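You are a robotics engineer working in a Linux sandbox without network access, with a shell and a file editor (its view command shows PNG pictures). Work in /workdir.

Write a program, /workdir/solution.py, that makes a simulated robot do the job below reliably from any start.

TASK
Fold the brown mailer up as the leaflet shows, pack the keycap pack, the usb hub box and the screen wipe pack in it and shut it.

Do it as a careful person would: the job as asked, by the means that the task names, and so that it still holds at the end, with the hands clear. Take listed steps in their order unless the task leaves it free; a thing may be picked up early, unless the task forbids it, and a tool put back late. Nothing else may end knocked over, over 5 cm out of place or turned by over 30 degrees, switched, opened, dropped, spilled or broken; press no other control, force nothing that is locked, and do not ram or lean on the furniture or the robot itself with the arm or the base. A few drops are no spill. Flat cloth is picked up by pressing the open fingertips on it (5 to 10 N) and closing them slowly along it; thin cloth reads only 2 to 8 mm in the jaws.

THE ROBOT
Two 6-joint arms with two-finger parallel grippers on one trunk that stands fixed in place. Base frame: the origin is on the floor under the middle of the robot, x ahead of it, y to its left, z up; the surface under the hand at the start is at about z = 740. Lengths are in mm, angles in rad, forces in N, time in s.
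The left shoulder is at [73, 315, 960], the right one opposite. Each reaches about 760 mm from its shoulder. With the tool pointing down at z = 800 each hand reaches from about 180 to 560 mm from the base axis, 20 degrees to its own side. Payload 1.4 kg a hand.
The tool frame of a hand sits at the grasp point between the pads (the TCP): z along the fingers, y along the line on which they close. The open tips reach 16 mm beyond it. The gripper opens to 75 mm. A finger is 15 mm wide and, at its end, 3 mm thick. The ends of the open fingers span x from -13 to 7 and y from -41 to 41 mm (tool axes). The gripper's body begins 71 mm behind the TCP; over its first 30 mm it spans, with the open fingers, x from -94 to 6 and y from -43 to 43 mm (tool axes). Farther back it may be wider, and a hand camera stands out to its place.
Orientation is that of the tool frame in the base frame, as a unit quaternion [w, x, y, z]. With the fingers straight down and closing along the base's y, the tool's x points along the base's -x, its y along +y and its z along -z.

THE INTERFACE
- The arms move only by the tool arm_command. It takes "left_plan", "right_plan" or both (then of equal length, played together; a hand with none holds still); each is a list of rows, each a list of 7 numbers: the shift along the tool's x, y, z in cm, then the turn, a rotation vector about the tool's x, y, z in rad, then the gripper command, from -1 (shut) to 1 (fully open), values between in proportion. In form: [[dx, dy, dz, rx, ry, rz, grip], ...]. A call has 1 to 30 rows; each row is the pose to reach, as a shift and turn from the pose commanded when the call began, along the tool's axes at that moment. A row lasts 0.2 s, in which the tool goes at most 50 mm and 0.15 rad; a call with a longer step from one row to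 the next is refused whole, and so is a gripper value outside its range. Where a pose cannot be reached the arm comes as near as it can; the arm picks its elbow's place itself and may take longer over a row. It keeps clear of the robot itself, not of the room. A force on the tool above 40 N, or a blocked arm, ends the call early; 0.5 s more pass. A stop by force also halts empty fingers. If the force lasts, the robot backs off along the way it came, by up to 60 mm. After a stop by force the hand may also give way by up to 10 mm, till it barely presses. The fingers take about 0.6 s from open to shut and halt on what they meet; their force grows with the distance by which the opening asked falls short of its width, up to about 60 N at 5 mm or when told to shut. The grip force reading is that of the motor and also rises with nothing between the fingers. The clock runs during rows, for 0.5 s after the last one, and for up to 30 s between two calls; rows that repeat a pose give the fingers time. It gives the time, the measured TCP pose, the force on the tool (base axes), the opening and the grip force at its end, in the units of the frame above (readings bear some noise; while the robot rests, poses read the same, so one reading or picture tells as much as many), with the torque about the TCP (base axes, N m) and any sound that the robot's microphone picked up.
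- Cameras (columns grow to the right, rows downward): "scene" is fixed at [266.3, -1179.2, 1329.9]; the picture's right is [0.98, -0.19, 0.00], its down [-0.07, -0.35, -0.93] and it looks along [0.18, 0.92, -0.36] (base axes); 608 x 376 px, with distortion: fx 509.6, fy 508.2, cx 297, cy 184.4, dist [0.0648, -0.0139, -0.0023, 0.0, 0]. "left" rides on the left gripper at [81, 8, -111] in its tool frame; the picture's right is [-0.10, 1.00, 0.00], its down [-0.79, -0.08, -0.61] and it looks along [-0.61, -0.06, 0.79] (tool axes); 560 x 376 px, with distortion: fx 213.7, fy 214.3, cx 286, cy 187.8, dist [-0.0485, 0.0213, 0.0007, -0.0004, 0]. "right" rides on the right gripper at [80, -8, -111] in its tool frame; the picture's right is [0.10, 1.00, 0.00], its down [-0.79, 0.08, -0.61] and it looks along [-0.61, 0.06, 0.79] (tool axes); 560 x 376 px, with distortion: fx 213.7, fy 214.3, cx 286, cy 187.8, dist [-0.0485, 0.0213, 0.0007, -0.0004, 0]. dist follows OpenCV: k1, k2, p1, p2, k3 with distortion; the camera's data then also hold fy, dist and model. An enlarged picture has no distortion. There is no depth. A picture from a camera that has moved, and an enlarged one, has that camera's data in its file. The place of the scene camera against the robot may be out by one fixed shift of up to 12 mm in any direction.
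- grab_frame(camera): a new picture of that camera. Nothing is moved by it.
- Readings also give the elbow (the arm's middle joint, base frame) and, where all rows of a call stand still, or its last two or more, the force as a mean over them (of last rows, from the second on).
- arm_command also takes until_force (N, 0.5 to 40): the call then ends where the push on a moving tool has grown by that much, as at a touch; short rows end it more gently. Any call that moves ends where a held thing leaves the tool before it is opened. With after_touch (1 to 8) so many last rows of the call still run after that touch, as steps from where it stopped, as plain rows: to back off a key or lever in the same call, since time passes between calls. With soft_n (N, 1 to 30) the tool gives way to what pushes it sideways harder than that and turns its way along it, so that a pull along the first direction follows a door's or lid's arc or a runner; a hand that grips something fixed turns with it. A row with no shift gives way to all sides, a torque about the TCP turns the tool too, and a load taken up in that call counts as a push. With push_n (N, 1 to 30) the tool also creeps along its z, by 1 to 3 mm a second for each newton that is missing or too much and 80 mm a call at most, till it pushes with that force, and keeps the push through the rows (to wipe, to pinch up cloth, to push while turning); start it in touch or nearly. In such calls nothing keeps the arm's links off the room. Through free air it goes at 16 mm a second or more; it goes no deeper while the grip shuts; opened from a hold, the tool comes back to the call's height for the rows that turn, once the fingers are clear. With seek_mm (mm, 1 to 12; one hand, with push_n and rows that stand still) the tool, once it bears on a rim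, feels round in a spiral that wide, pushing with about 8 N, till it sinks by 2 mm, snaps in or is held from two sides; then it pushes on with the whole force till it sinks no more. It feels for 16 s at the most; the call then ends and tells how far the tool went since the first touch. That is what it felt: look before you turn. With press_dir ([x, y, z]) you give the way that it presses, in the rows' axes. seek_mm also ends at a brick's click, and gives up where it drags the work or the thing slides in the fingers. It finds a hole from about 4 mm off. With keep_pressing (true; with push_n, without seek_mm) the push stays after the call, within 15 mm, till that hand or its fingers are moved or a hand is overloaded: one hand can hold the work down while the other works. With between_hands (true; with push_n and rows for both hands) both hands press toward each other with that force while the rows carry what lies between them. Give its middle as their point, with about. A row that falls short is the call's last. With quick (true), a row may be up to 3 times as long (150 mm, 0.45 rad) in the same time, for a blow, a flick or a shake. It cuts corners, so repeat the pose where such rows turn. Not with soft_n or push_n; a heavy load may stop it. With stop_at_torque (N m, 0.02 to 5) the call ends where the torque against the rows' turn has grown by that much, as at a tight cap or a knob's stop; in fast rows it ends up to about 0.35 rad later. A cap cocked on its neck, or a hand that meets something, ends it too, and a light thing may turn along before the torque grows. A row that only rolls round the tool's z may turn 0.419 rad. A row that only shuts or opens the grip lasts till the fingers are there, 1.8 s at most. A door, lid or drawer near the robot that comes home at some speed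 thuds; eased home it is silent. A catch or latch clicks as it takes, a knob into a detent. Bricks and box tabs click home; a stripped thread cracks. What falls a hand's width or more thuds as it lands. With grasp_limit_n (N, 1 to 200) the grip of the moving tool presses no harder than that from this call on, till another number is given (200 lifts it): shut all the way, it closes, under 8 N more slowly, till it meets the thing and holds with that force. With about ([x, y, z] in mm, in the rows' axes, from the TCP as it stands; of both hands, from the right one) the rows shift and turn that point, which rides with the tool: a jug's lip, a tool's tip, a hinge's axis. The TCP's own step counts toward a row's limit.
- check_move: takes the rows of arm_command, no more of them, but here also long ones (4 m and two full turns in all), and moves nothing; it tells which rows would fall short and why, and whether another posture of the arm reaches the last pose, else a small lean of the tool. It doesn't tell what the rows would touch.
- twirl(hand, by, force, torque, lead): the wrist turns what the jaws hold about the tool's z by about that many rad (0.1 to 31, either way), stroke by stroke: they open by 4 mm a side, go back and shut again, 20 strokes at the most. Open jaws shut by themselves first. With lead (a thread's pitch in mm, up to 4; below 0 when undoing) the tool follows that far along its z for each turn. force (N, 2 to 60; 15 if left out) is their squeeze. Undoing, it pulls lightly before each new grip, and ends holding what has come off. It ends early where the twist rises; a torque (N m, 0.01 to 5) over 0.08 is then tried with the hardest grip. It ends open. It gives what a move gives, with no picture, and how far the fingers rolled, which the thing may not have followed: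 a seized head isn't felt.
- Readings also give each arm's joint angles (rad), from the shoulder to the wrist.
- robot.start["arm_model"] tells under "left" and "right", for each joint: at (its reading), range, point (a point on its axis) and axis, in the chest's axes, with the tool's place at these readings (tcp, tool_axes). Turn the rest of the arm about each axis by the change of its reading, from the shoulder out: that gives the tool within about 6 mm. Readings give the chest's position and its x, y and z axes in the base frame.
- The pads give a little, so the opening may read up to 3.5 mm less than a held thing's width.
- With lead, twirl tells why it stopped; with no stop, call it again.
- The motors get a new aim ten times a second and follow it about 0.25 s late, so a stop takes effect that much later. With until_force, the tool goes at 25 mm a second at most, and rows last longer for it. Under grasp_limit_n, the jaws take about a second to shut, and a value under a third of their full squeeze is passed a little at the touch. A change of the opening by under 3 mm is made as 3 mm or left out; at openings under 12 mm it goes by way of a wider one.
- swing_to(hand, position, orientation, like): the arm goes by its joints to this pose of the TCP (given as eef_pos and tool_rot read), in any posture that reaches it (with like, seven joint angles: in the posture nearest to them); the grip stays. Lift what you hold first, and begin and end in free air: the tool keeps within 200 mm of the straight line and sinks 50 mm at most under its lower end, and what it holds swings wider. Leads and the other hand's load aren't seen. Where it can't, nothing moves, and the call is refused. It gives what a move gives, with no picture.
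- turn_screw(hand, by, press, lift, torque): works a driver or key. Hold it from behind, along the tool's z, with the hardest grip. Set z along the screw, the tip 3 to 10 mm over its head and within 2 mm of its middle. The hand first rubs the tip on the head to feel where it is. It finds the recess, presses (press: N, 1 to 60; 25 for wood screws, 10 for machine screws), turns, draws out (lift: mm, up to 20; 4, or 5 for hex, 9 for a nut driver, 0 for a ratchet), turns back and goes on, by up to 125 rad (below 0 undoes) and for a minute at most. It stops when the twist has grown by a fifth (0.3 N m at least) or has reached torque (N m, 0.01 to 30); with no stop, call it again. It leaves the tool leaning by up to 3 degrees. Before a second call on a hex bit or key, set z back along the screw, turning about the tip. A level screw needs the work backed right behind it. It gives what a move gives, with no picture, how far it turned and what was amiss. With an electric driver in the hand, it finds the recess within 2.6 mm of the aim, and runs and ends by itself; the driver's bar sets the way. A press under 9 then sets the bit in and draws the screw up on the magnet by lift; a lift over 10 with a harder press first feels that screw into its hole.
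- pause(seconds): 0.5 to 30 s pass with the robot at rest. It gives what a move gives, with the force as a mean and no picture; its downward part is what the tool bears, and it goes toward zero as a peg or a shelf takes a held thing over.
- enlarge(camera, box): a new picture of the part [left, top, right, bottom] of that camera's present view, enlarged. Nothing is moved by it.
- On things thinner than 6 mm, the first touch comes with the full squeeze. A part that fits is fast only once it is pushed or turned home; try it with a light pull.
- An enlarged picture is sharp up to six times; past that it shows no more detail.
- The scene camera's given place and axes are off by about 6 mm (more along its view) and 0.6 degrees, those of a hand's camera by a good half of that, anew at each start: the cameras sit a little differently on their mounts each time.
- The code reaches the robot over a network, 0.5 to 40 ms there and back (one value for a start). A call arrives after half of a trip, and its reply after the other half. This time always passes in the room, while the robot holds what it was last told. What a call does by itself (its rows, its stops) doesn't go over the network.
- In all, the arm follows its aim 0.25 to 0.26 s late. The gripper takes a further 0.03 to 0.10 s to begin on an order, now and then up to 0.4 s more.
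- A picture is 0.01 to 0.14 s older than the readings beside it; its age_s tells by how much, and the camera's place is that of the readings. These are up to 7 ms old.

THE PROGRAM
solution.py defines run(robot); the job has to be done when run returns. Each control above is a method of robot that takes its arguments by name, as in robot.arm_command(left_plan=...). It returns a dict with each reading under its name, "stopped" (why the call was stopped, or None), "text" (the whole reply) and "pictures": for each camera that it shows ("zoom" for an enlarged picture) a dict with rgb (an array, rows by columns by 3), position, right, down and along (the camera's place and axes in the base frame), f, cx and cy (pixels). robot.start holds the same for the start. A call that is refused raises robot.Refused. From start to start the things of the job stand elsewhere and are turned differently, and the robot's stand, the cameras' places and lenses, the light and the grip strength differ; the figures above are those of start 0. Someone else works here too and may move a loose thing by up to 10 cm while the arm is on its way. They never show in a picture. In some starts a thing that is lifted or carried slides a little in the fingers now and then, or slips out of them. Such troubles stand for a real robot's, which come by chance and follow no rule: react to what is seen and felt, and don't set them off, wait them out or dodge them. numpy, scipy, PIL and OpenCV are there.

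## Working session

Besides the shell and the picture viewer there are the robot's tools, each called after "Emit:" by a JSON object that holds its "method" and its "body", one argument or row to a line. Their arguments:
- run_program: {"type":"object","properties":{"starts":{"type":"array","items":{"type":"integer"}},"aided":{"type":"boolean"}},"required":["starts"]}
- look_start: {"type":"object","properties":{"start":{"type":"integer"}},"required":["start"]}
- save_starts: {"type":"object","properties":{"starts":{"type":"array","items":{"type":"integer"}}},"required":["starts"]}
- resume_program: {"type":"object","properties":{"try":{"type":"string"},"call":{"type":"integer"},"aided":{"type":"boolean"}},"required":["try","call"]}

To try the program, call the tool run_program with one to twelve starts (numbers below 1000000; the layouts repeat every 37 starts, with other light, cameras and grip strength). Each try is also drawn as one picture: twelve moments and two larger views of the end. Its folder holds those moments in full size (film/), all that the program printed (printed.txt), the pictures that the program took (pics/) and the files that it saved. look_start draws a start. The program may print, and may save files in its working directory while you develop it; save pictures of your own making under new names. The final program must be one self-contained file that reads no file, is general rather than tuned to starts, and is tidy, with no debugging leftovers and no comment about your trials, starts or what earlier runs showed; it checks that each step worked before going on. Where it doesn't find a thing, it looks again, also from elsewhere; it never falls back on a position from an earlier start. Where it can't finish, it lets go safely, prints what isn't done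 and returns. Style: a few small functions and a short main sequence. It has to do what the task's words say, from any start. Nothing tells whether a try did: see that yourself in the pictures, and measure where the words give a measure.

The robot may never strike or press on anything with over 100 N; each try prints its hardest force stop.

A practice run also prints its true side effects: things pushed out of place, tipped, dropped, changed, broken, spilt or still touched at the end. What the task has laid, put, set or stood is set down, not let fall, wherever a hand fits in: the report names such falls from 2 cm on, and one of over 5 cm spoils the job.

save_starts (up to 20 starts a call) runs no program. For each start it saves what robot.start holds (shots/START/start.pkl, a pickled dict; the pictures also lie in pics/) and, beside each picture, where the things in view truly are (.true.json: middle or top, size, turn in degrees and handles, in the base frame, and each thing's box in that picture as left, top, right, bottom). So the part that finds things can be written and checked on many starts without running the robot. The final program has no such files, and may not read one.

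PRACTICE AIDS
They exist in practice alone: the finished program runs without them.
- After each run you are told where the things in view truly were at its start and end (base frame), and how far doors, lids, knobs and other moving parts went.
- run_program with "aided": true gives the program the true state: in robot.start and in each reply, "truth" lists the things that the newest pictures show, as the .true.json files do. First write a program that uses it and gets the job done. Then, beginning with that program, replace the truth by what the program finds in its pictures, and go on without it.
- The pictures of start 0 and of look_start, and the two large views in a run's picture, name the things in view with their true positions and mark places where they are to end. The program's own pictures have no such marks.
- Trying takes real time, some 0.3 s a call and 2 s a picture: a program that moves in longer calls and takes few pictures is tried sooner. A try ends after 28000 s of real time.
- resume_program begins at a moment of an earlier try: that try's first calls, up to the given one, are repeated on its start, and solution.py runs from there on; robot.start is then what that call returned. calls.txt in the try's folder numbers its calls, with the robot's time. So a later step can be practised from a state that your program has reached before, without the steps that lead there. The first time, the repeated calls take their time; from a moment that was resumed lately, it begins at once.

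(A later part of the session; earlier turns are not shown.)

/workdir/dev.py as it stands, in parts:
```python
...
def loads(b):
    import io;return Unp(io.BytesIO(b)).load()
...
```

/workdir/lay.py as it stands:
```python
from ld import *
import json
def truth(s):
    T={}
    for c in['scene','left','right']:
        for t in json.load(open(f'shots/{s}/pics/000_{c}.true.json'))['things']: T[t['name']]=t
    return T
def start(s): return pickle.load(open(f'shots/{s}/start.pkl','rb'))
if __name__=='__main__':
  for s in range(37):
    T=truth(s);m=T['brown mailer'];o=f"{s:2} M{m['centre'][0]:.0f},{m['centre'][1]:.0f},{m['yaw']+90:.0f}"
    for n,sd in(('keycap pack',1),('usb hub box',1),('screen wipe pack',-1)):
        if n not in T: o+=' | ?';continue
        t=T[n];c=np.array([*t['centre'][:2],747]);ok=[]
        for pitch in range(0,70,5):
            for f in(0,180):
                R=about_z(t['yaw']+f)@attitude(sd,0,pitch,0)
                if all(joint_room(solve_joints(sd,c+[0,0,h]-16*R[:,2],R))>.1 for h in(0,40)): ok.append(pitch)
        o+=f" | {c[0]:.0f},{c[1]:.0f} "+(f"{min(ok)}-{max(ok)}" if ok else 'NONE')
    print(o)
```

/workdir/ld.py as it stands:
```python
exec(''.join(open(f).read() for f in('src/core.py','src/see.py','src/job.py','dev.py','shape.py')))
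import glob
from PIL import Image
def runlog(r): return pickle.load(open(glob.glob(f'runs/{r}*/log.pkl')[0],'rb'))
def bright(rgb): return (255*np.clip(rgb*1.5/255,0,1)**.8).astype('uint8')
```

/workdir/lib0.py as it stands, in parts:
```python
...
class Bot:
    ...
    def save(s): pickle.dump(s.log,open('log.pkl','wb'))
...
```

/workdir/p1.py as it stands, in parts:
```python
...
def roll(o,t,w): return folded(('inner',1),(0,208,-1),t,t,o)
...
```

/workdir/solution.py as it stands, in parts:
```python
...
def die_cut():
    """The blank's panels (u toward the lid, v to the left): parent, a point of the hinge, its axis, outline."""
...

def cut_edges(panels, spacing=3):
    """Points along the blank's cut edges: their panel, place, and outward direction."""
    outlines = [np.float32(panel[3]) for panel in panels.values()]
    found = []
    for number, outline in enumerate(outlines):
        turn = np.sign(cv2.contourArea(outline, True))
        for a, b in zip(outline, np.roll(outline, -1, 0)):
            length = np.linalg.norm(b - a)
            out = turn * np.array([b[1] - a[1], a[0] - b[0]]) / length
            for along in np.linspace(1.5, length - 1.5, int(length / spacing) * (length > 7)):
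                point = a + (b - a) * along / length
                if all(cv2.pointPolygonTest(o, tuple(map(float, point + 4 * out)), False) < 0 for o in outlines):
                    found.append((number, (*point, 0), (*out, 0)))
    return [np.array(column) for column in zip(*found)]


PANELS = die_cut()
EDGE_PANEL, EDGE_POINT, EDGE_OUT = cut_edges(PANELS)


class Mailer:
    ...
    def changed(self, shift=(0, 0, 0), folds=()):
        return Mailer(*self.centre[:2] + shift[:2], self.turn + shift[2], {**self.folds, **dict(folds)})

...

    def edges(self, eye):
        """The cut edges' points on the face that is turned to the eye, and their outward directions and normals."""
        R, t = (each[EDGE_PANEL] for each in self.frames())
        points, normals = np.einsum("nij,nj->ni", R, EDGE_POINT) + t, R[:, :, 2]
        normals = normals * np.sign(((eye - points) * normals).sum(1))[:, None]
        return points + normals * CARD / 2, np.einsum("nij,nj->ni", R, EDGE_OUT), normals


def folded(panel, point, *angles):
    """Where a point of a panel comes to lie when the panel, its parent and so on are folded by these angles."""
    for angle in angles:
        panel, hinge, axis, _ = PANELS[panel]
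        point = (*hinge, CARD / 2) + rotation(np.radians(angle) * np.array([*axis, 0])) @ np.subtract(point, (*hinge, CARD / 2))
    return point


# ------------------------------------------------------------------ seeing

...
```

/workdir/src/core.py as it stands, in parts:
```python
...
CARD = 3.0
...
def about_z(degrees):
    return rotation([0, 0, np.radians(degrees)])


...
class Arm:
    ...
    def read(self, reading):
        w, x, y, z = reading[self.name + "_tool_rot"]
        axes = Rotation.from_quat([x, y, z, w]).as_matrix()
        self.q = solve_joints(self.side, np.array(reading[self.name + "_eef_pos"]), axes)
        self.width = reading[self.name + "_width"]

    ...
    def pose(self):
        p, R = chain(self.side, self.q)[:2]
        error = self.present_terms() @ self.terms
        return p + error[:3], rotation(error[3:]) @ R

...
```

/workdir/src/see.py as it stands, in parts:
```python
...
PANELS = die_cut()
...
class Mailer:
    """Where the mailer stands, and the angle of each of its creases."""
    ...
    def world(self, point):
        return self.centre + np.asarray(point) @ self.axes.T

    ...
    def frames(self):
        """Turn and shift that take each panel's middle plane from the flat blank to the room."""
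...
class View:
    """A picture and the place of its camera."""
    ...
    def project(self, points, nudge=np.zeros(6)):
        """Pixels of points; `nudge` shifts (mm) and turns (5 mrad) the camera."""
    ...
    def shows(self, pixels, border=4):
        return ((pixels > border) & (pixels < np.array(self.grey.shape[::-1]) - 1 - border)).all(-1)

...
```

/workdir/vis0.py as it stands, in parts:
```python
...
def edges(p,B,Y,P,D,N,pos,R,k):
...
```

View /workdir/v/tab.png

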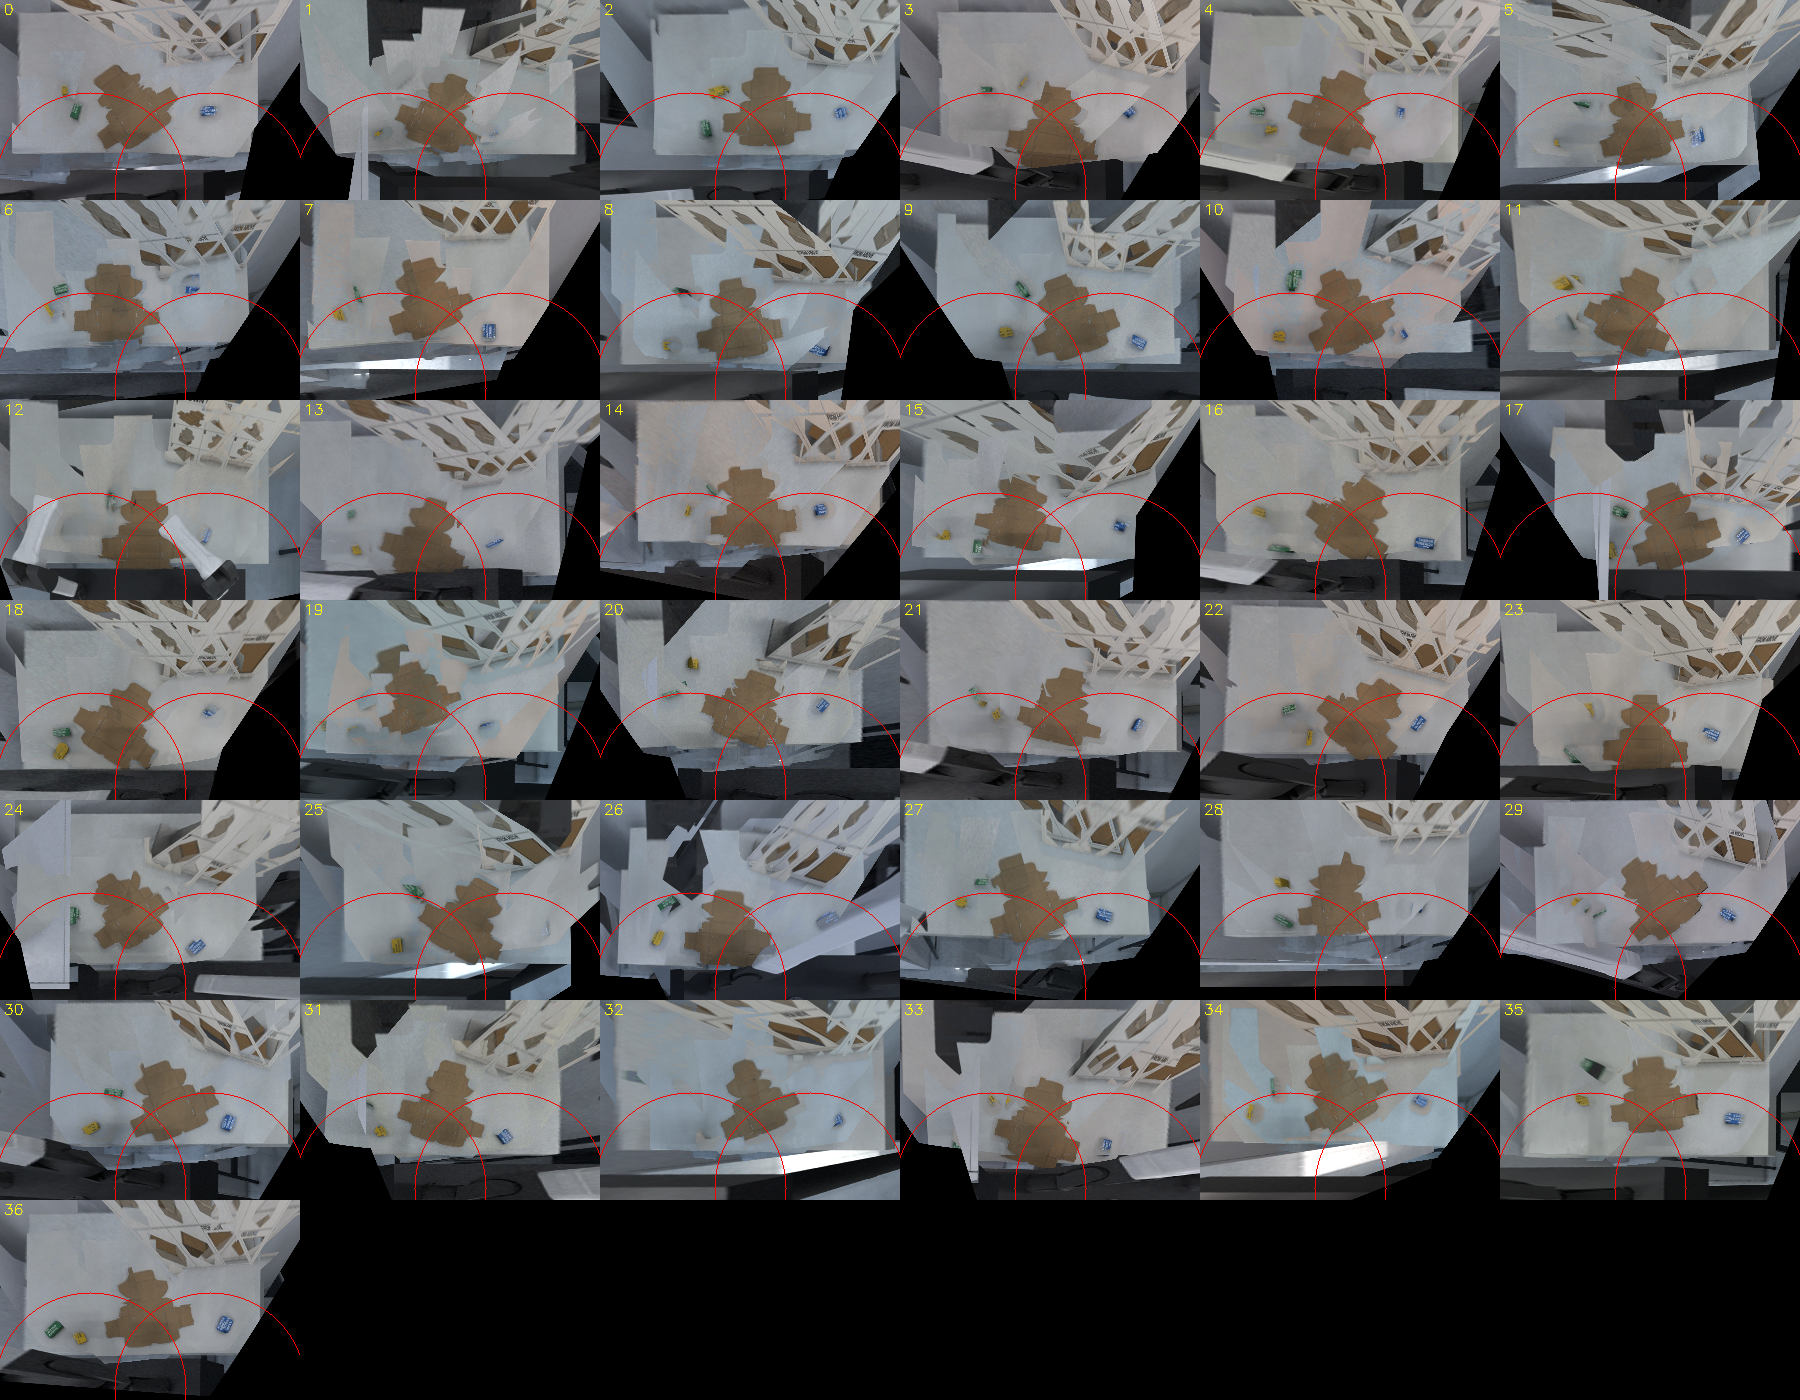

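```bash
cd /workdir && cat > ds.py <<'EOF'
from ld import *
import os
NAME={'front wall':'front','back wall':'back','lid':'lid','tuck flap':'tuck'}
for sd,k in((1,'left'),(-1,'right')):
    for a,b in {'front ear':'front ear','back ear':'back ear','outer wall':'outer','wall top':'top','inner wall':'inner','lid wing':'wing'}.items(): NAME[k+' '+a]=(b,sd)
def true_mailer(T,fresh):
    m=T['brown mailer'];an=[np.radians(m['yaw']+90)]
    for k,o in(('front wall',90),('back wall',-90),('left outer wall',0),('right outer wall',180)):
        if k in fresh and 'fake' not in T[k]: an+=[np.arctan2(T[k]['axis'][1],T[k]['axis'][0])-np.radians(o)]*2
    return Mailer(*m['centre'][:2],np.degrees(np.angle(np.exp(2j*np.array(an)).sum())/2),{'base':0.,**{v:float(T[k]['now']) if k in T else 0. for k,v in NAME.items()}})
if __name__=='__main__':
    out=[]
    for r in sorted(glob.glob('runs/*')):
        if int(r[5:8])<26 or not os.path.exists(r+'/log.pkl'): continue
        L=pickle.load(open(r+'/log.pkl','rb'))
        for l in L['log']:
            if l['cam']=='scene' or 'dist' not in l['pic']: continue
            mk=L['marks'].get(str(l['n']))
            T={**(mk['T'] if mk else {}),**l['truth']}
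            if 'brown mailer' not in l['truth']: continue
            st=loads(l['state']);sd=1 if l['cam']=='left' else -1
            out.append(dict(run=r[5:8],n=l['n'],side=sd,pic=l['pic'],state=l['state'],T=T,fresh=set(l['truth'])))
    print(len(out),[(o['run'],o['n']) for o in out])
    pickle.dump(out,open('/tmp/ds.pkl','wb'))
EOF
python3 ds.py
```

```text
130 [('026', 35), ('026', 37), ('026', 41), ('026', 43), ('026', 46), ('026', 48), ('026', 53), ('026', 56), ('026', 61), ('026', 64), ('026', 69), ('026', 72), ('026', 77), ('027', 18), ('027', 24), ('027', 26), ('027', 29), ('027', 33), ('027', 36), ('027', 40), ('027', 43), ('027', 47), ('027', 50), ('027', 54), ('027', 64), ('027', 68), ('027', 70), ('027', 74), ('027', 77), ('027', 79), ('027', 82), ('027', 86), ('027', 89), ('027', 93), ('027', 96), ('027', 100), ('027', 103), ('027', 107), ('028', 14), ('028', 73), ('028', 88), ('029', 113), ('029', 134), ('029', 151), ('030', 163), ('031', 168), ('031', 170), ('031', 176), ('031', 178), ('031', 184), ('031', 187), ('031', 190), ('031', 192), ('032', 168), ('032', 171), ('032', 176), ('032', 178), ('032', 185), ('032', 188), ('032', 190), ('034', 194), ('034', 196), ('035', 196), ('035', 202), ('036', 196), ('036', 207), ('036', 210), ('037', 217), ('037', 230), ('038', 238), ('038', 240), ('038', 242), ('038', 244), ('039', 196), ('040', 216), ('041', 209), ('042', 168), ('042', 171), ('042', 187), ('042', 197), ('042', 202), ('042', 206), ('043', 168), ('043', 171), ('043', 195), ('043', 205), ('043', 210), ('043', 213), ('044', 181), ('045', 185), ('046', 168), ('046', 172), ('046', 194), ('046', 204), ('046', 209), ('046', 212), ('047', 207), ('047', 214), ('047', 217), ('048', 232), ('049', 267), ('050', 271), ('050', 285), ('050', 289), ('050', 291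), ('050', 295), ('050', 297), ('050', 302), ('050', 304), ('050', 307), ('050', 313), ('050', 315), ('050', 320), ('050', 322), ('050', 325), ('050', 331), ('050', 333), ('051', 271), ('051', 284), ('051', 288), ('052', 271), ('052', 274), ('052', 288), ('052', 292), ('052', 293), ('053', 291), ('053', 297), ('054', 296), ('054', 304), ('055', 297)]
```

```bash
cd /workdir && cat > t4.py <<'EOF'
from ds import *
D=pickle.load(open('/tmp/ds.pkl','rb'))
def getview(o):
    st=loads(o['state']);arm=st['arms'][o['side']];v=View(o['pic']);p,R=arm.pose();v.eye,v.axes=p+R@arm.mount[0],R@arm.mount[1];return v,st
def overlay(v,m,rgb,col=(0,255,0)):
    im=np.ascontiguousarray(rgb);R,t=m.frames()
    for i,(n,p) in enumerate(PANELS.items()):
        O=np.c_[np.array(p[3]),np.zeros(len(p[3]))];O=np.vstack([np.linspace(a,b,12) for a,b in zip(O,np.roll(O,-1,0))])
        for x in v.project(O@R[i].T+t[i]): cv2.circle(im,(int(round(x[0])),int(round(x[1]))),0,col,-1)
    return im
def sheet(ims,cols=3,name='v/m.png',scale=1):
    ims=ims+[ims[0]*0]*(-len(ims)%cols);im=np.vstack([np.hstack(ims[i:i+cols]) for i in range(0,len(ims),cols)])
    Image.fromarray(cv2.resize(im,None,fx=scale,fy=scale,interpolation=cv2.INTER_AREA)).save(name)
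if __name__=='__main__':
    ims=[]
    for o in D:
        if (o['run'],o['n']) in [('027',29),('027',77),('029',113),('029',151),('046',172),('046',212),('049',267),('050',297),('053',291)]:
            v,st=getview(o);ims.append(overlay(v,true_mailer(o['T'],o['fresh']),bright(o['pic']['rgb'])))
    sheet(ims)
EOF
python3 t4.py
```

```text
(no output)
```

View /workdir/v/m.png

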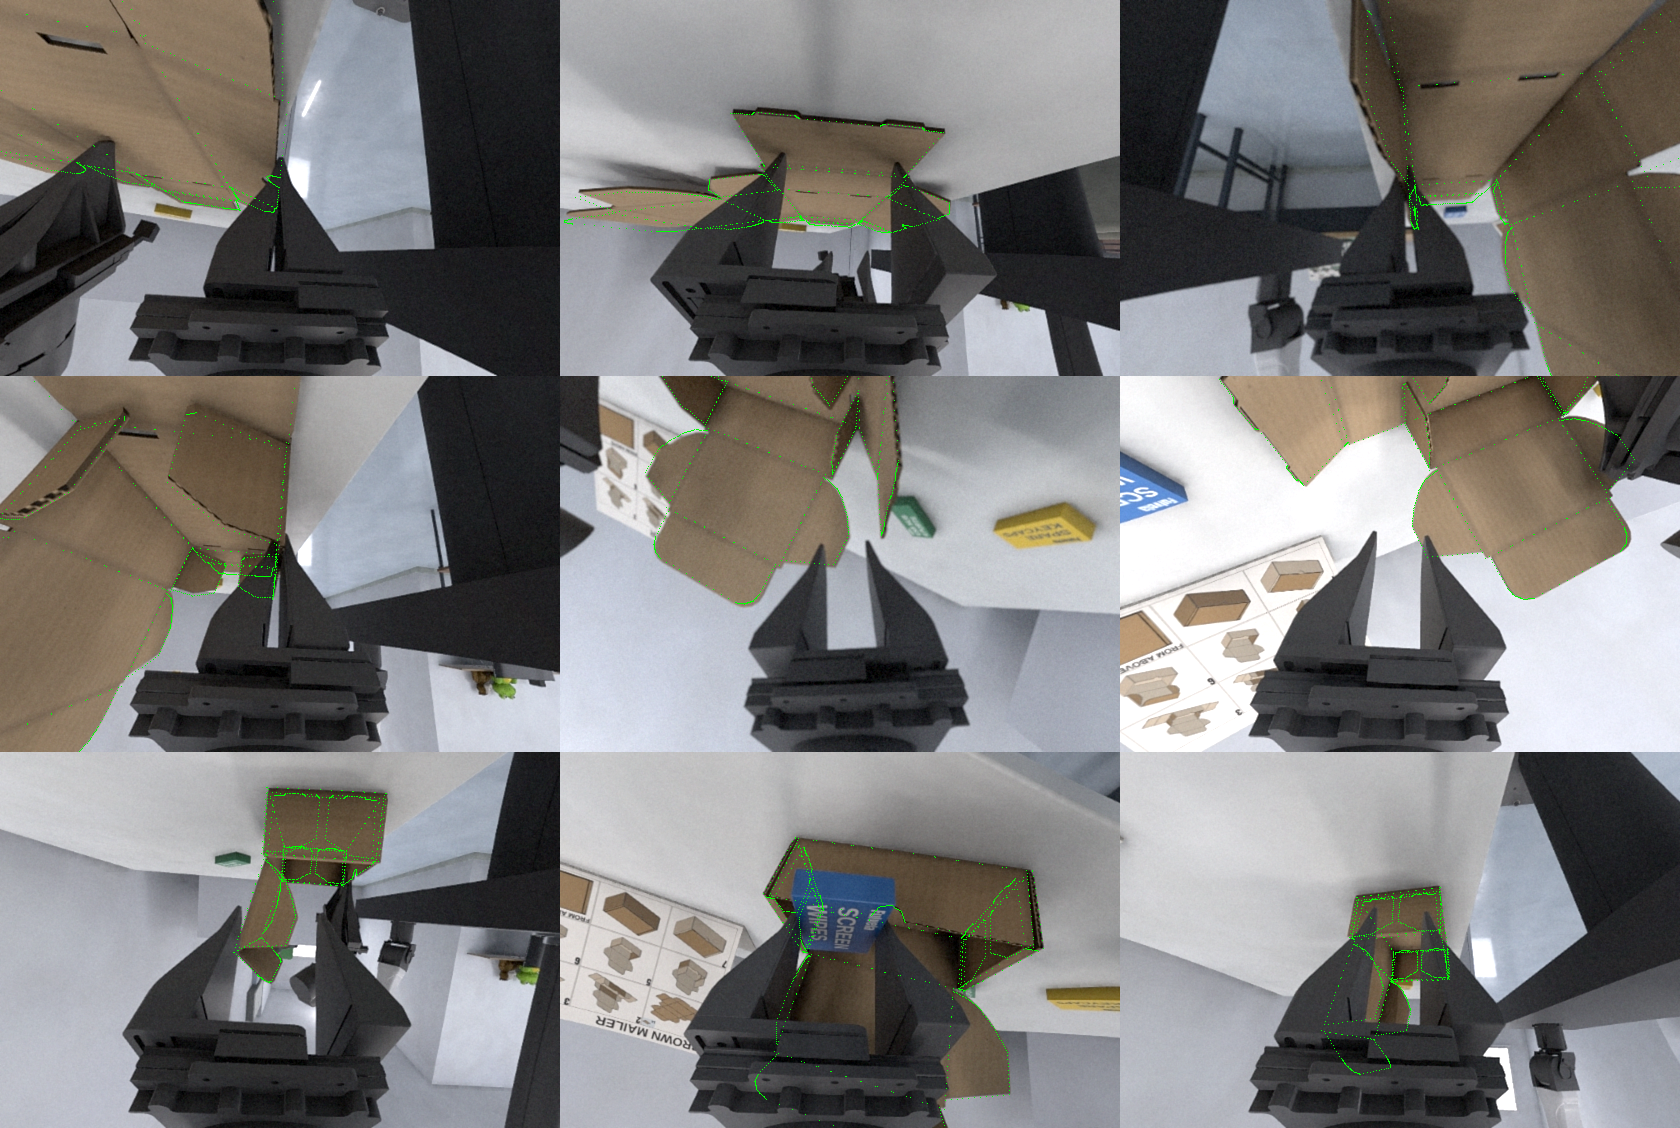

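```bash
cd /workdir && cat > t5.py <<'EOF'
from lay import *
from t4 import sheet
import vis0
rows={k:[] for k in('card','table','keycap pack','usb hub box','screen wipe pack','grip')}
for s in range(37):
    T=truth(s);st=start(s);m=T['brown mailer'];M=Mailer(*m['centre'][:2],m['yaw']+90)
    for c in('scene','left','right'):
        v=View(st['pictures'][c]);rgb=v.rgb
        med=np.median(rgb[v.grey>np.median(v.grey)],0)
        def col(P):
            x=v.project(P);x=x[v.shows(x)].astype(int)
            if c!='scene': x=x[(x[:,1]<140)|(abs(x[:,0]-280)>190)]
            return rgb[x[:,1],x[:,0]] if len(x)>4 else None
        g=np.array([(a,b,3) for a in(-30,0,30,90,150) for b in(-40,0,40)])
        C={'card':col(M.world(g)),'table':col(M.world(np.array([(a,b,0) for a in(110,150,190,230) for b in(-190,190)]))),'grip':rgb[290:330,220:340].reshape(-1,3) if c!='scene' else None}
        for n in list(rows)[2:5]:
            t=T[n];C[n]=col(np.array(t['centre'])+np.array([(a,b,9) for a in(-20,-10,0,10,20) for b in(-8,0,8)])@about_z(t['yaw']).T) if c=='scene' else None
        for k,x in C.items():
            if x is not None:
                x=np.median(x,0);y=x/med;rows[k].append((c=='scene',np.log(x[0]/x[1]),np.log(x[1]/x[2]),np.log(y[0]/y[1]),np.log(y[1]/y[2]),y.mean(),med.mean()))
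np.set_printoptions(precision=2)
for k,r in rows.items():
    r=np.array(r)
    for sc in(0,1):
        x=r[r[:,0]==sc][:,1:]
        if len(x): print(k,sc,len(x));print(np.percentile(x,[0,10,50,90,100],axis=0).T)
EOF
python3 t5.py
```

```text
card 0 33
[[  0.1    0.13   0.17   0.21   0.23]
 [  0.19   0.21   0.26   0.31   0.33]
 [  0.17   0.19   0.2    0.2    0.21]
 [  0.25   0.27   0.28   0.31   0.33]
 [  0.49   0.51   0.55   0.63   0.71]
 [ 89.62  93.31 110.4  121.98 125.19]]
card 1 37
[[  0.06   0.11   0.15   0.19   0.24]
 [  0.17   0.2    0.24   0.28   0.31]
 [  0.17   0.18   0.19   0.2    0.2 ]
 [  0.24   0.26   0.27   0.29   0.31]
 [  0.49   0.51   0.6    0.63   0.68]
 [104.35 106.74 117.5  129.77 138.19]]
table 0 2
[[ -0.03  -0.03  -0.01   0.01   0.01]
 [ -0.05  -0.05  -0.03  -0.01  -0.01]
 [ -0.    -0.     0.     0.01   0.01]
 [ -0.     0.     0.01   0.02   0.03]
 [  0.97   0.99   1.08   1.16   1.18]
 [ 92.63  93.97  99.35 104.73 106.07]]
table 1 37
[[ -0.12  -0.08  -0.04   0.     0.05]
 [ -0.12  -0.06  -0.02   0.02   0.03]
 [ -0.02  -0.01   0.     0.01   0.07]
 [ -0.01  -0.     0.01   0.03   0.04]
 [  0.8    0.96   1.02   1.05   1.07]
 [104.35 106.74 117.5  129.77 138.19]]
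keycap pack 1 37
[[ -0.07  -0.03   0.08   0.19   0.23]
 [ -0.07   0.05   0.58   1.     1.19]
 [ -0.02   0.02   0.14   0.19   0.22]
 [ -0.03   0.09   0.59   1.05   1.24]
 [  0.33   0.44   0.72   0.94   1.2 ]
 [104.35 106.74 117.5  129.77 138.19]]
usb hub box 1 37
[[ -0.75  -0.52  -0.28  -0.05   0.  ]
 [ -0.14  -0.04   0.11   0.26   0.28]
 [ -0.62  -0.5   -0.26  -0.02   0.01]
 [ -0.02   0.01   0.16   0.28   0.34]
 [  0.25   0.35   0.62   0.98   1.13]
 [104.35 106.74 117.5  129.77 138.19]]
screen wipe pack 1 37
[[ -0.72  -0.39  -0.24  -0.15  -0.04]
 [ -0.53  -0.41  -0.3   -0.2   -0.04]
 [ -0.69  -0.36  -0.19  -0.13   0.  ]
 [ -0.5   -0.39  -0.26  -0.2   -0.  ]
 [  0.49   0.59   0.76   0.88   1.18]
 [104.35 106.74 117.5  129.77 138.19]]
grip 0 74
[[ -0.14  -0.08  -0.03   0.03   0.09]
 [ -0.13  -0.09  -0.05  -0.01   0.03]
 [ -0.02  -0.01   0.     0.02   0.03]
 [ -0.06  -0.04  -0.02  -0.     0.06]
 [  0.2    0.22   0.25   0.3    0.34]
 [ 87.67  94.81 111.4  125.06 145.34]]
```

```bash
cd /workdir && cat > t6.py <<'EOF'
from t4 import *
ims=[]
for o in D:
    if (o['run'],o['n']) in [('027',77),('029',151),('046',172),('046',212),('049',267),('050',297)]:
        v,st=getview(o);rgb=v.rgb+2
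        plain=rgb[rgb[...,0]<1.22*rgb[...,2]];white=np.median(plain[plain[:,1]>np.median(plain[:,1])],0);rgb=rgb/white*white.mean()
        r,g,b=np.moveaxis(rgb,2,0);rg,gb=np.log(r/g),np.log(g/b)
        card=(rg+gb>.27)&(gb<.55)&(rg>.08);dark=g<2*np.median(g[290:330,220:340])
        im=np.full(rgb.shape,220,np.uint8);im[dark]=60;im[card]=(160,100,40);im[(gb>.6)&(rg>0)]=(255,230,0);im[(rg<-.2)&(gb>0)]=(0,160,0);im[(rg+gb<-.55)&(gb<-.15)]=(0,0,255)
        ims+=[im]
sheet(ims)
EOF
python3 t6.py
```

```text
(no output)
```

View /workdir/v/m.png

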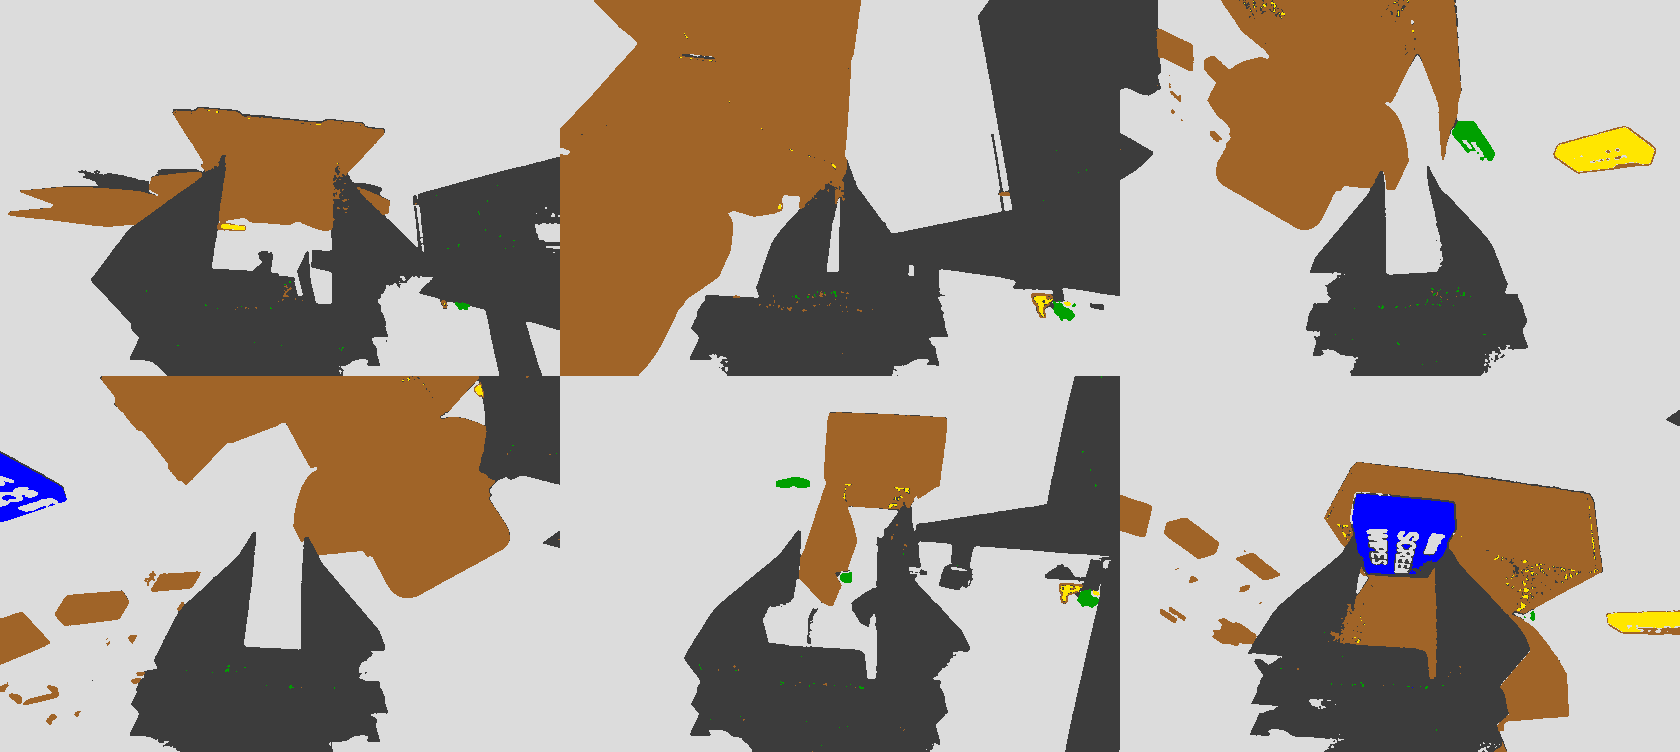

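```bash
cd /workdir && mkdir -p old/v1 && cp -r src dev.py dry.py ld.py old/v1/
python3 - <<'EOF'
s=open('src/see.py').read()
a=s.index('def cut_edges');b=s.index('PANELS = die_cut()')
s=s[:a]+s[b:]
s=s.replace('EDGE_PANEL, EDGE_POINT, EDGE_OUT = cut_edges(PANELS)\n','')
a=s.index('    def edges(self, eye)');b=s.index('def folded(')
s=s[:a]+'''    def faces(self):
        return [np.array(panel[3]) @ R[:, :2].T + t + R[:, 2] * off
                for panel, R, t in zip(PANELS.values(), *self.frames()) for off in (-CARD / 2, CARD / 2)]


'''+s[b:]
a=s.index('# ------------------------------------------------------------------ seeing')
open('src/model.py','w').write(s[:a].rstrip()+'\n')
EOF
cat > src/see.py <<'EOF'


# ------------------------------------------------------------------ seeing

def grown(mask, size):
    return cv2.dilate(np.uint8(mask), np.ones((size, size))) > 0


def shrunk(mask, size):
    return ~grown(~mask, size)


class View:
    """A picture sorted by colour, and the place of its camera."""

    def __init__(self, picture):
        self.focal = np.array([picture["f"], picture.get("fy", picture["f"])])
        self.middle = np.array([picture["cx"], picture["cy"]])
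        u, _, vt = np.linalg.svd(np.array([picture["right"], picture["down"], picture["along"]]).T)
        self.eye, self.axes = np.array(picture["position"], float), u @ vt
        lens = np.r_[np.c_[np.diag(self.focal), self.middle], [[0, 0, 1]]]
        maps = cv2.initUndistortRectifyMap(lens, np.array(picture.get("dist", np.zeros(5)), float), None, lens,
                                           picture["rgb"].shape[1::-1], cv2.CV_32F)
        rgb = cv2.remap(np.float32(picture["rgb"]) + 2, *maps, cv2.INTER_LINEAR, borderMode=cv2.BORDER_REPLICATE)
        self.sort_colours(cv2.GaussianBlur(rgb, (0, 0), .7))

    def sort_colours(self, rgb):
        plain = rgb[rgb[..., 0] < 1.22 * rgb[..., 2]]
        black, light = np.percentile(plain[:, 1], (8, 60))
        white = np.median(plain[plain[:, 1] >= light], 0)
        rgb = rgb * (white[1] / white)
        self.grey, vivid = rgb.mean(2), np.ptp(rgb, axis=2)
        rg, gb = np.log(rgb[..., 0] / rgb[..., 1]), np.log(rgb[..., 1] / rgb[..., 2])
        hues = {"brown": (rg + gb > .27) & (gb < 2.8 * rg), "yellow": (gb > .55) & (gb > 2.8 * rg) & (rg > 0),
                "green": (rg < -.22) & (gb > .05), "blue": (rg < -.15) & (gb < -.25)}
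        cores = {name: shrunk(hue & (vivid > 8), 2) for name, hue in hues.items()}
        cores["brown"] &= ~grown(shrunk(cores["yellow"], 3), 9)
        strong = vivid > .45 * cv2.dilate(vivid, np.ones((7, 7)))
        self.masks = {name: core | (grown(core, 5) & strong) for name, core in cores.items()}
        dark = (self.grey < 2.2 * black) & ~cores["brown"]
        self.masks["robot"] = grown(shrunk(dark, 6), 10)
        self.masks["brown"] |= dark & grown(cores["brown"], 9)
        self.background = ~np.any(list(self.masks.values()), 0)

    def project(self, points):
        d = (points - self.eye) @ self.axes
        return self.middle + self.focal * d[..., :2] / np.maximum(d[..., 2:], 1)

    def silhouette(self, faces):
        """How much of each pixel these polygons cover."""
        height, width = self.grey.shape
        canvas = np.zeros((2 * height, 2 * width), np.uint8)
        for face in faces:
            if ((face - self.eye) @ self.axes[:, 2]).min() < 10:
                face = np.linspace(face, np.roll(face, -1, 0), 20, axis=1).reshape(-1, 3)
                face = face[(face - self.eye) @ self.axes[:, 2] > 10]
            if len(face):
                cv2.fillPoly(canvas, [np.int32(self.project(face) * 32 + 8.5)], 255, shift=4)
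        return cv2.resize(canvas, (width, height), interpolation=cv2.INTER_AREA) / np.float32(255)


class Fit:
    """Fits the numbers of a model, which gives polygons for them, to what has one colour in some views."""

    def __init__(self, views, colour, model, expected, spreads):
        self.model, self.expected, self.spreads = model, np.array(expected, float), np.array(spreads, float)
        self.x, self.views = self.expected.copy(), views
        self.seen = [np.float32(view.masks[colour] & ~(view.masks["robot"] & (colour == "brown"))) for view in views]
        self.known = [seen + view.background for view, seen in zip(views, self.seen)]

    def misfit(self, x, coarse):
        faces, parts = self.model(x), [(x - self.expected) / self.spreads]
        for view, seen, known in zip(self.views, self.seen, self.known):
            image = (view.silhouette(faces) - seen) * known
            for _ in range(coarse):
                image = cv2.pyrDown(image) * 1.4
            parts.append(image.ravel())
        return np.concatenate(parts)

    def scan(self, index, values):
        trials = [np.where(np.arange(len(self.x)) == index, value, self.x) for value in (self.x[index], *values)]
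        self.x = min(trials, key=lambda x: np.square(self.misfit(x, 2)).sum())

    def refine(self, levels):
        for coarse in levels:
            steps = np.eye(len(self.x)) * .4 * 2 ** coarse
            slopes = np.array([self.misfit(self.x + step, coarse) - self.misfit(self.x - step, coarse) for step in steps])
            way = np.linalg.solve(slopes @ slopes.T, slopes @ self.misfit(self.x, coarse)) @ steps * 2
            self.x = min((self.x - share * way for share in (0, .5, 1, 2, 4)),
                         key=lambda x: np.square(self.misfit(x, coarse)).sum())
        return self.x

    def agreement(self):
        """The share of the model's outline along which the colour is seen to end, and the pixels that bear it out."""
        good = bad = 0
        for view, seen in zip(self.views, self.seen):
            shape = view.silhouette(self.model(self.x)) > .5
            inner, outer = shrunk(shape, 5) & ~shrunk(shape, 7), grown(shape, 7) & ~grown(shape, 5)
            good += seen[inner].sum()
            bad += view.background[inner].sum() + seen[outer].sum()
        return good / (good + bad + 20)
EOF
sed -i "s#'src/core.py','src/see.py'#'src/core.py','src/model.py','src/see.py'#" ld.py
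cat > t7.py <<'EOF'
from t4 import *
import time,sys
rng=np.random.default_rng(0);ims=[]
for o in D[::3]:
    v,st=getview(o);m=true_mailer(o['T'],o['fresh']);free=[k for k in PANELS if k in('front','back','lid','tuck') or k[0] in('wing',)]
    model=lambda x:m.changed(x[:3],zip(free,x[3:])).faces()
    x0=np.r_[0,0,0,[m.folds[k] for k in free]];sp=np.r_[6,6,3,[8]*len(free)]
    f=Fit([v],'brown',model,x0+rng.normal(0,.7,len(x0))*sp,sp);t=time.time();f.refine((3,3,2,2,1,1))
    print(o['run'],o['n'],(f.x-x0).round(1),round(f.agreement(),2),round(time.time()-t,1))
EOF
python3 t7.py
```

```text
026 35 [-0.4 -4.6 -0.7 -1.   2.  -3.6 13.5  2.7 -3.9] 0.93 0.6
026 43 [ 1.4 -1.2 -0.4 -1.7  2.3  1.5 -4.1 -4.8 -5.1] 0.96 0.4
026 53 [-2.4 -1.3  0.7 -1.8 -4.4  5.5 -1.6 -2.3  3.7] 0.94 0.4
026 64 [-0.5 -2.1  0.2 -2.3  2.6 -0.4  2.5 -1.7 -1.3] 0.82 0.4
026 77 [-1.   5.1 -0.3  2.1 -0.9  1.1  2.9 -1.4  6.8] 0.77 0.4
027 26 [-16.8   9.9  -5.2  23.5  -6.2  12.5  -8.4 -23.8   3.7] 0.78 0.5
027 36 [ 7.3  7.1 -2.4 -7.9 -6.1 12.8 -2.4  2.5  9.7] 0.69 0.5
027 47 [ -5.9   5.9  -2.1   6.   -1.    2.1  -0.8 -27.6   3.8] 0.84 0.5
027 64 [ 1.5 -3.4  0.3  0.  -2.8  2.7  2.8  0.3  1.1] 0.93 0.5
027 74 [-1.7 -1.6  0.4 -0.9 -3.1  4.2 -1.4 -4.2  2.9] 0.96 0.4
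027 82 [-2.5 -1.7  0.3 -1.  -2.4  1.3 -1.4 -3.3  1.5] 0.97 0.4
027 93 [-2.2 -1.5  0.2 -2.2 -2.5  3.4 -1.5 -4.   1.4] 0.97 0.4
027 103 [-1.5 -1.5  0.  -1.7 -2.7  1.2 -2.  -4.2  1.7] 0.97 0.4
028 73 [-1.7 -7.1 -0.4  7.6 -5.6  5.9  0.1  0.9 -6.9] 0.95 0.5
029 134 [-0.8 -2.6  0.1  0.3 -0.8 -0.2  3.1 -0.7 -0.1] 0.98 0.5
031 168 [-3.7  0.1 -1.  -1.   1.6 -3.9  2.3 -3.6 -0.8] 0.92 0.4
031 178 [ 0.2 -1.9 -0.8 -0.   0.9 -4.5 12.7  5.7  4.7] 0.88 0.5
031 190 [ -0.2  -1.8  -0.5   0.    1.1  -3.7  -2.2   2.6 -11. ] 0.9 0.5
032 171 [ -2.9   0.7  -1.3   4.9   8.7 -14.3   4.2  -1.4  -5.2] 0.87 0.4
032 185 [ -2.1  -3.    0.3   0.9   0.1  -3.4   7.8  -0.7 -11.5] 0.89 0.5
034 194 [-1.6 -3.6 -1.   1.5  0.4 -5.9 16.5  6.6  4.3] 0.71 0.5
035 202 [ 3.4  0.7 -0.3 11.8 -3.   3.5  9.2 -7.2  1.3] 0.88 0.4
036 210 [ 2.6 -0.6 -0.9 -0.8 -0.5  0.6  3.7 -1.6  0.1] 0.92 0.4
038 238 [-1.9 -3.  -1.   0.6  1.7 -5.9 16.3  6.2  2.9] 0.85 0.5
038 244 [-5.4 -5.2  0.8  9.5  0.6 -5.9 12.6 -0.7 -2.8] 0.83 0.5
041 209 [ 1.9 -1.4 -2.7  0.1  1.4 -3.6 10.6  8.5  8.9] 0.7 0.5
042 187 [ -0.1   0.8  -0.2  -5.8   0.3 -11.7  -0.1   5.1  11.1] 0.97 0.4
042 206 [-3.   0.6 -0.4 -2.1 -0.4 -0.1  1.1 -1.8  0.8] 0.91 0.4
043 195 [  3.1  -2.2  -0.7   4.8   0.2  -6.6 -11.7   3.5   7.7] 0.97 0.4
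043 213 [-3.4  0.  -0.4 -0.   1.3 -2.3  0.1 -2.6  1.7] 0.9 0.4
046 168 [ -2.    1.3  -0.2  -5.2  15.1 -22.6   6.   -3.   -4.7] 0.84 0.4
046 204 [  2.3  -7.   -2.7  -3.5   7.7  -4.6 -34.2  -6.  -12. ] 0.95 0.4
047 207 [-6.2 -2.4 -0.7 -6.9  1.3 -1.7 -5.4 -2.1  2.1] 0.93 0.4
048 232 [  0.1  -0.    0.2  -0.6  -3.4   6.2 -21.1   0.5 -26.8] 0.96 0.4
050 285 [-2.4 -1.7  1.2 -1.2  0.9 -3.2 -4.9 -2.5  6.2] 0.92 0.4
050 295 [-10.2   3.8   2.3  -5.2   1.7  -2.6   1.7  -3.3   3.6] 0.98 0.4
050 304 [ 0.2 -0.5  0.  -2.4  2.5  1.5  1.6 -7.3  3.6] 0.98 0.4
050 315 [-1.4  4.   0.6  2.2 -2.8  5.8 -9.5 -6.2  0.2] 0.97 0.4
050 325 [ 6.3 -6.7 -2.1 -8.   6.4 -0.5  9.5  3.  -8.6] 0.0 0.6
051 271 [ 1.8  2.1  0.3  7.8  0.4 -1.7  1.2  1.6  4.4] 0.95 0.4
052 271 [ 2.4  4.   1.  -4.1  0.7 -2.4  0.7  1.8 -2.1] 0.95 0.4
052 292 [-1.  -0.7  0.   4.1  4.6 -6.5 -3.4  5.3  3.9] 0.92 0.4
053 297 [-0.5 -1.2 -0.  -0.8  0.2 -0.5  3.3 -1.  -5.5] 0.98 0.4
055 297 [-0.5 -1.5 -0.1  4.4 -1.   1.7  3.  -1.1  0.5] 0.98 0.4
```

```bash
cd /workdir && cat >> t4.py <<'EOF'
def resid(v,faces,colour='brown'):
    f=Fit([v],colour,None,[0],[1]);s=v.silhouette(faces);seen=f.seen[0];k=f.known[0]
    im=np.stack([seen,.5*(seen+s),s],2)*.6+.4*((seen+s)>0)[...,None]*abs(seen-s)[...,None]*np.stack([seen,0*s,s],2)
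    im=np.where(k[...,None]>0,im,.2+.1*s[...,None]);return np.uint8(im*255)
EOF
cat > t6.py <<'EOF'
from t4 import *
ims=[]
for o in D:
    if (o['run'],o['n']) in [('027',82),('046',172),('046',212),('049',267)]:
        v,st=getview(o);m=true_mailer(o['T'],o['fresh']);ims.append(resid(v,m.faces())[:250])
sheet(ims,2,scale=1.5)
EOF
python3 t6.py
```

```text
(no output)
```

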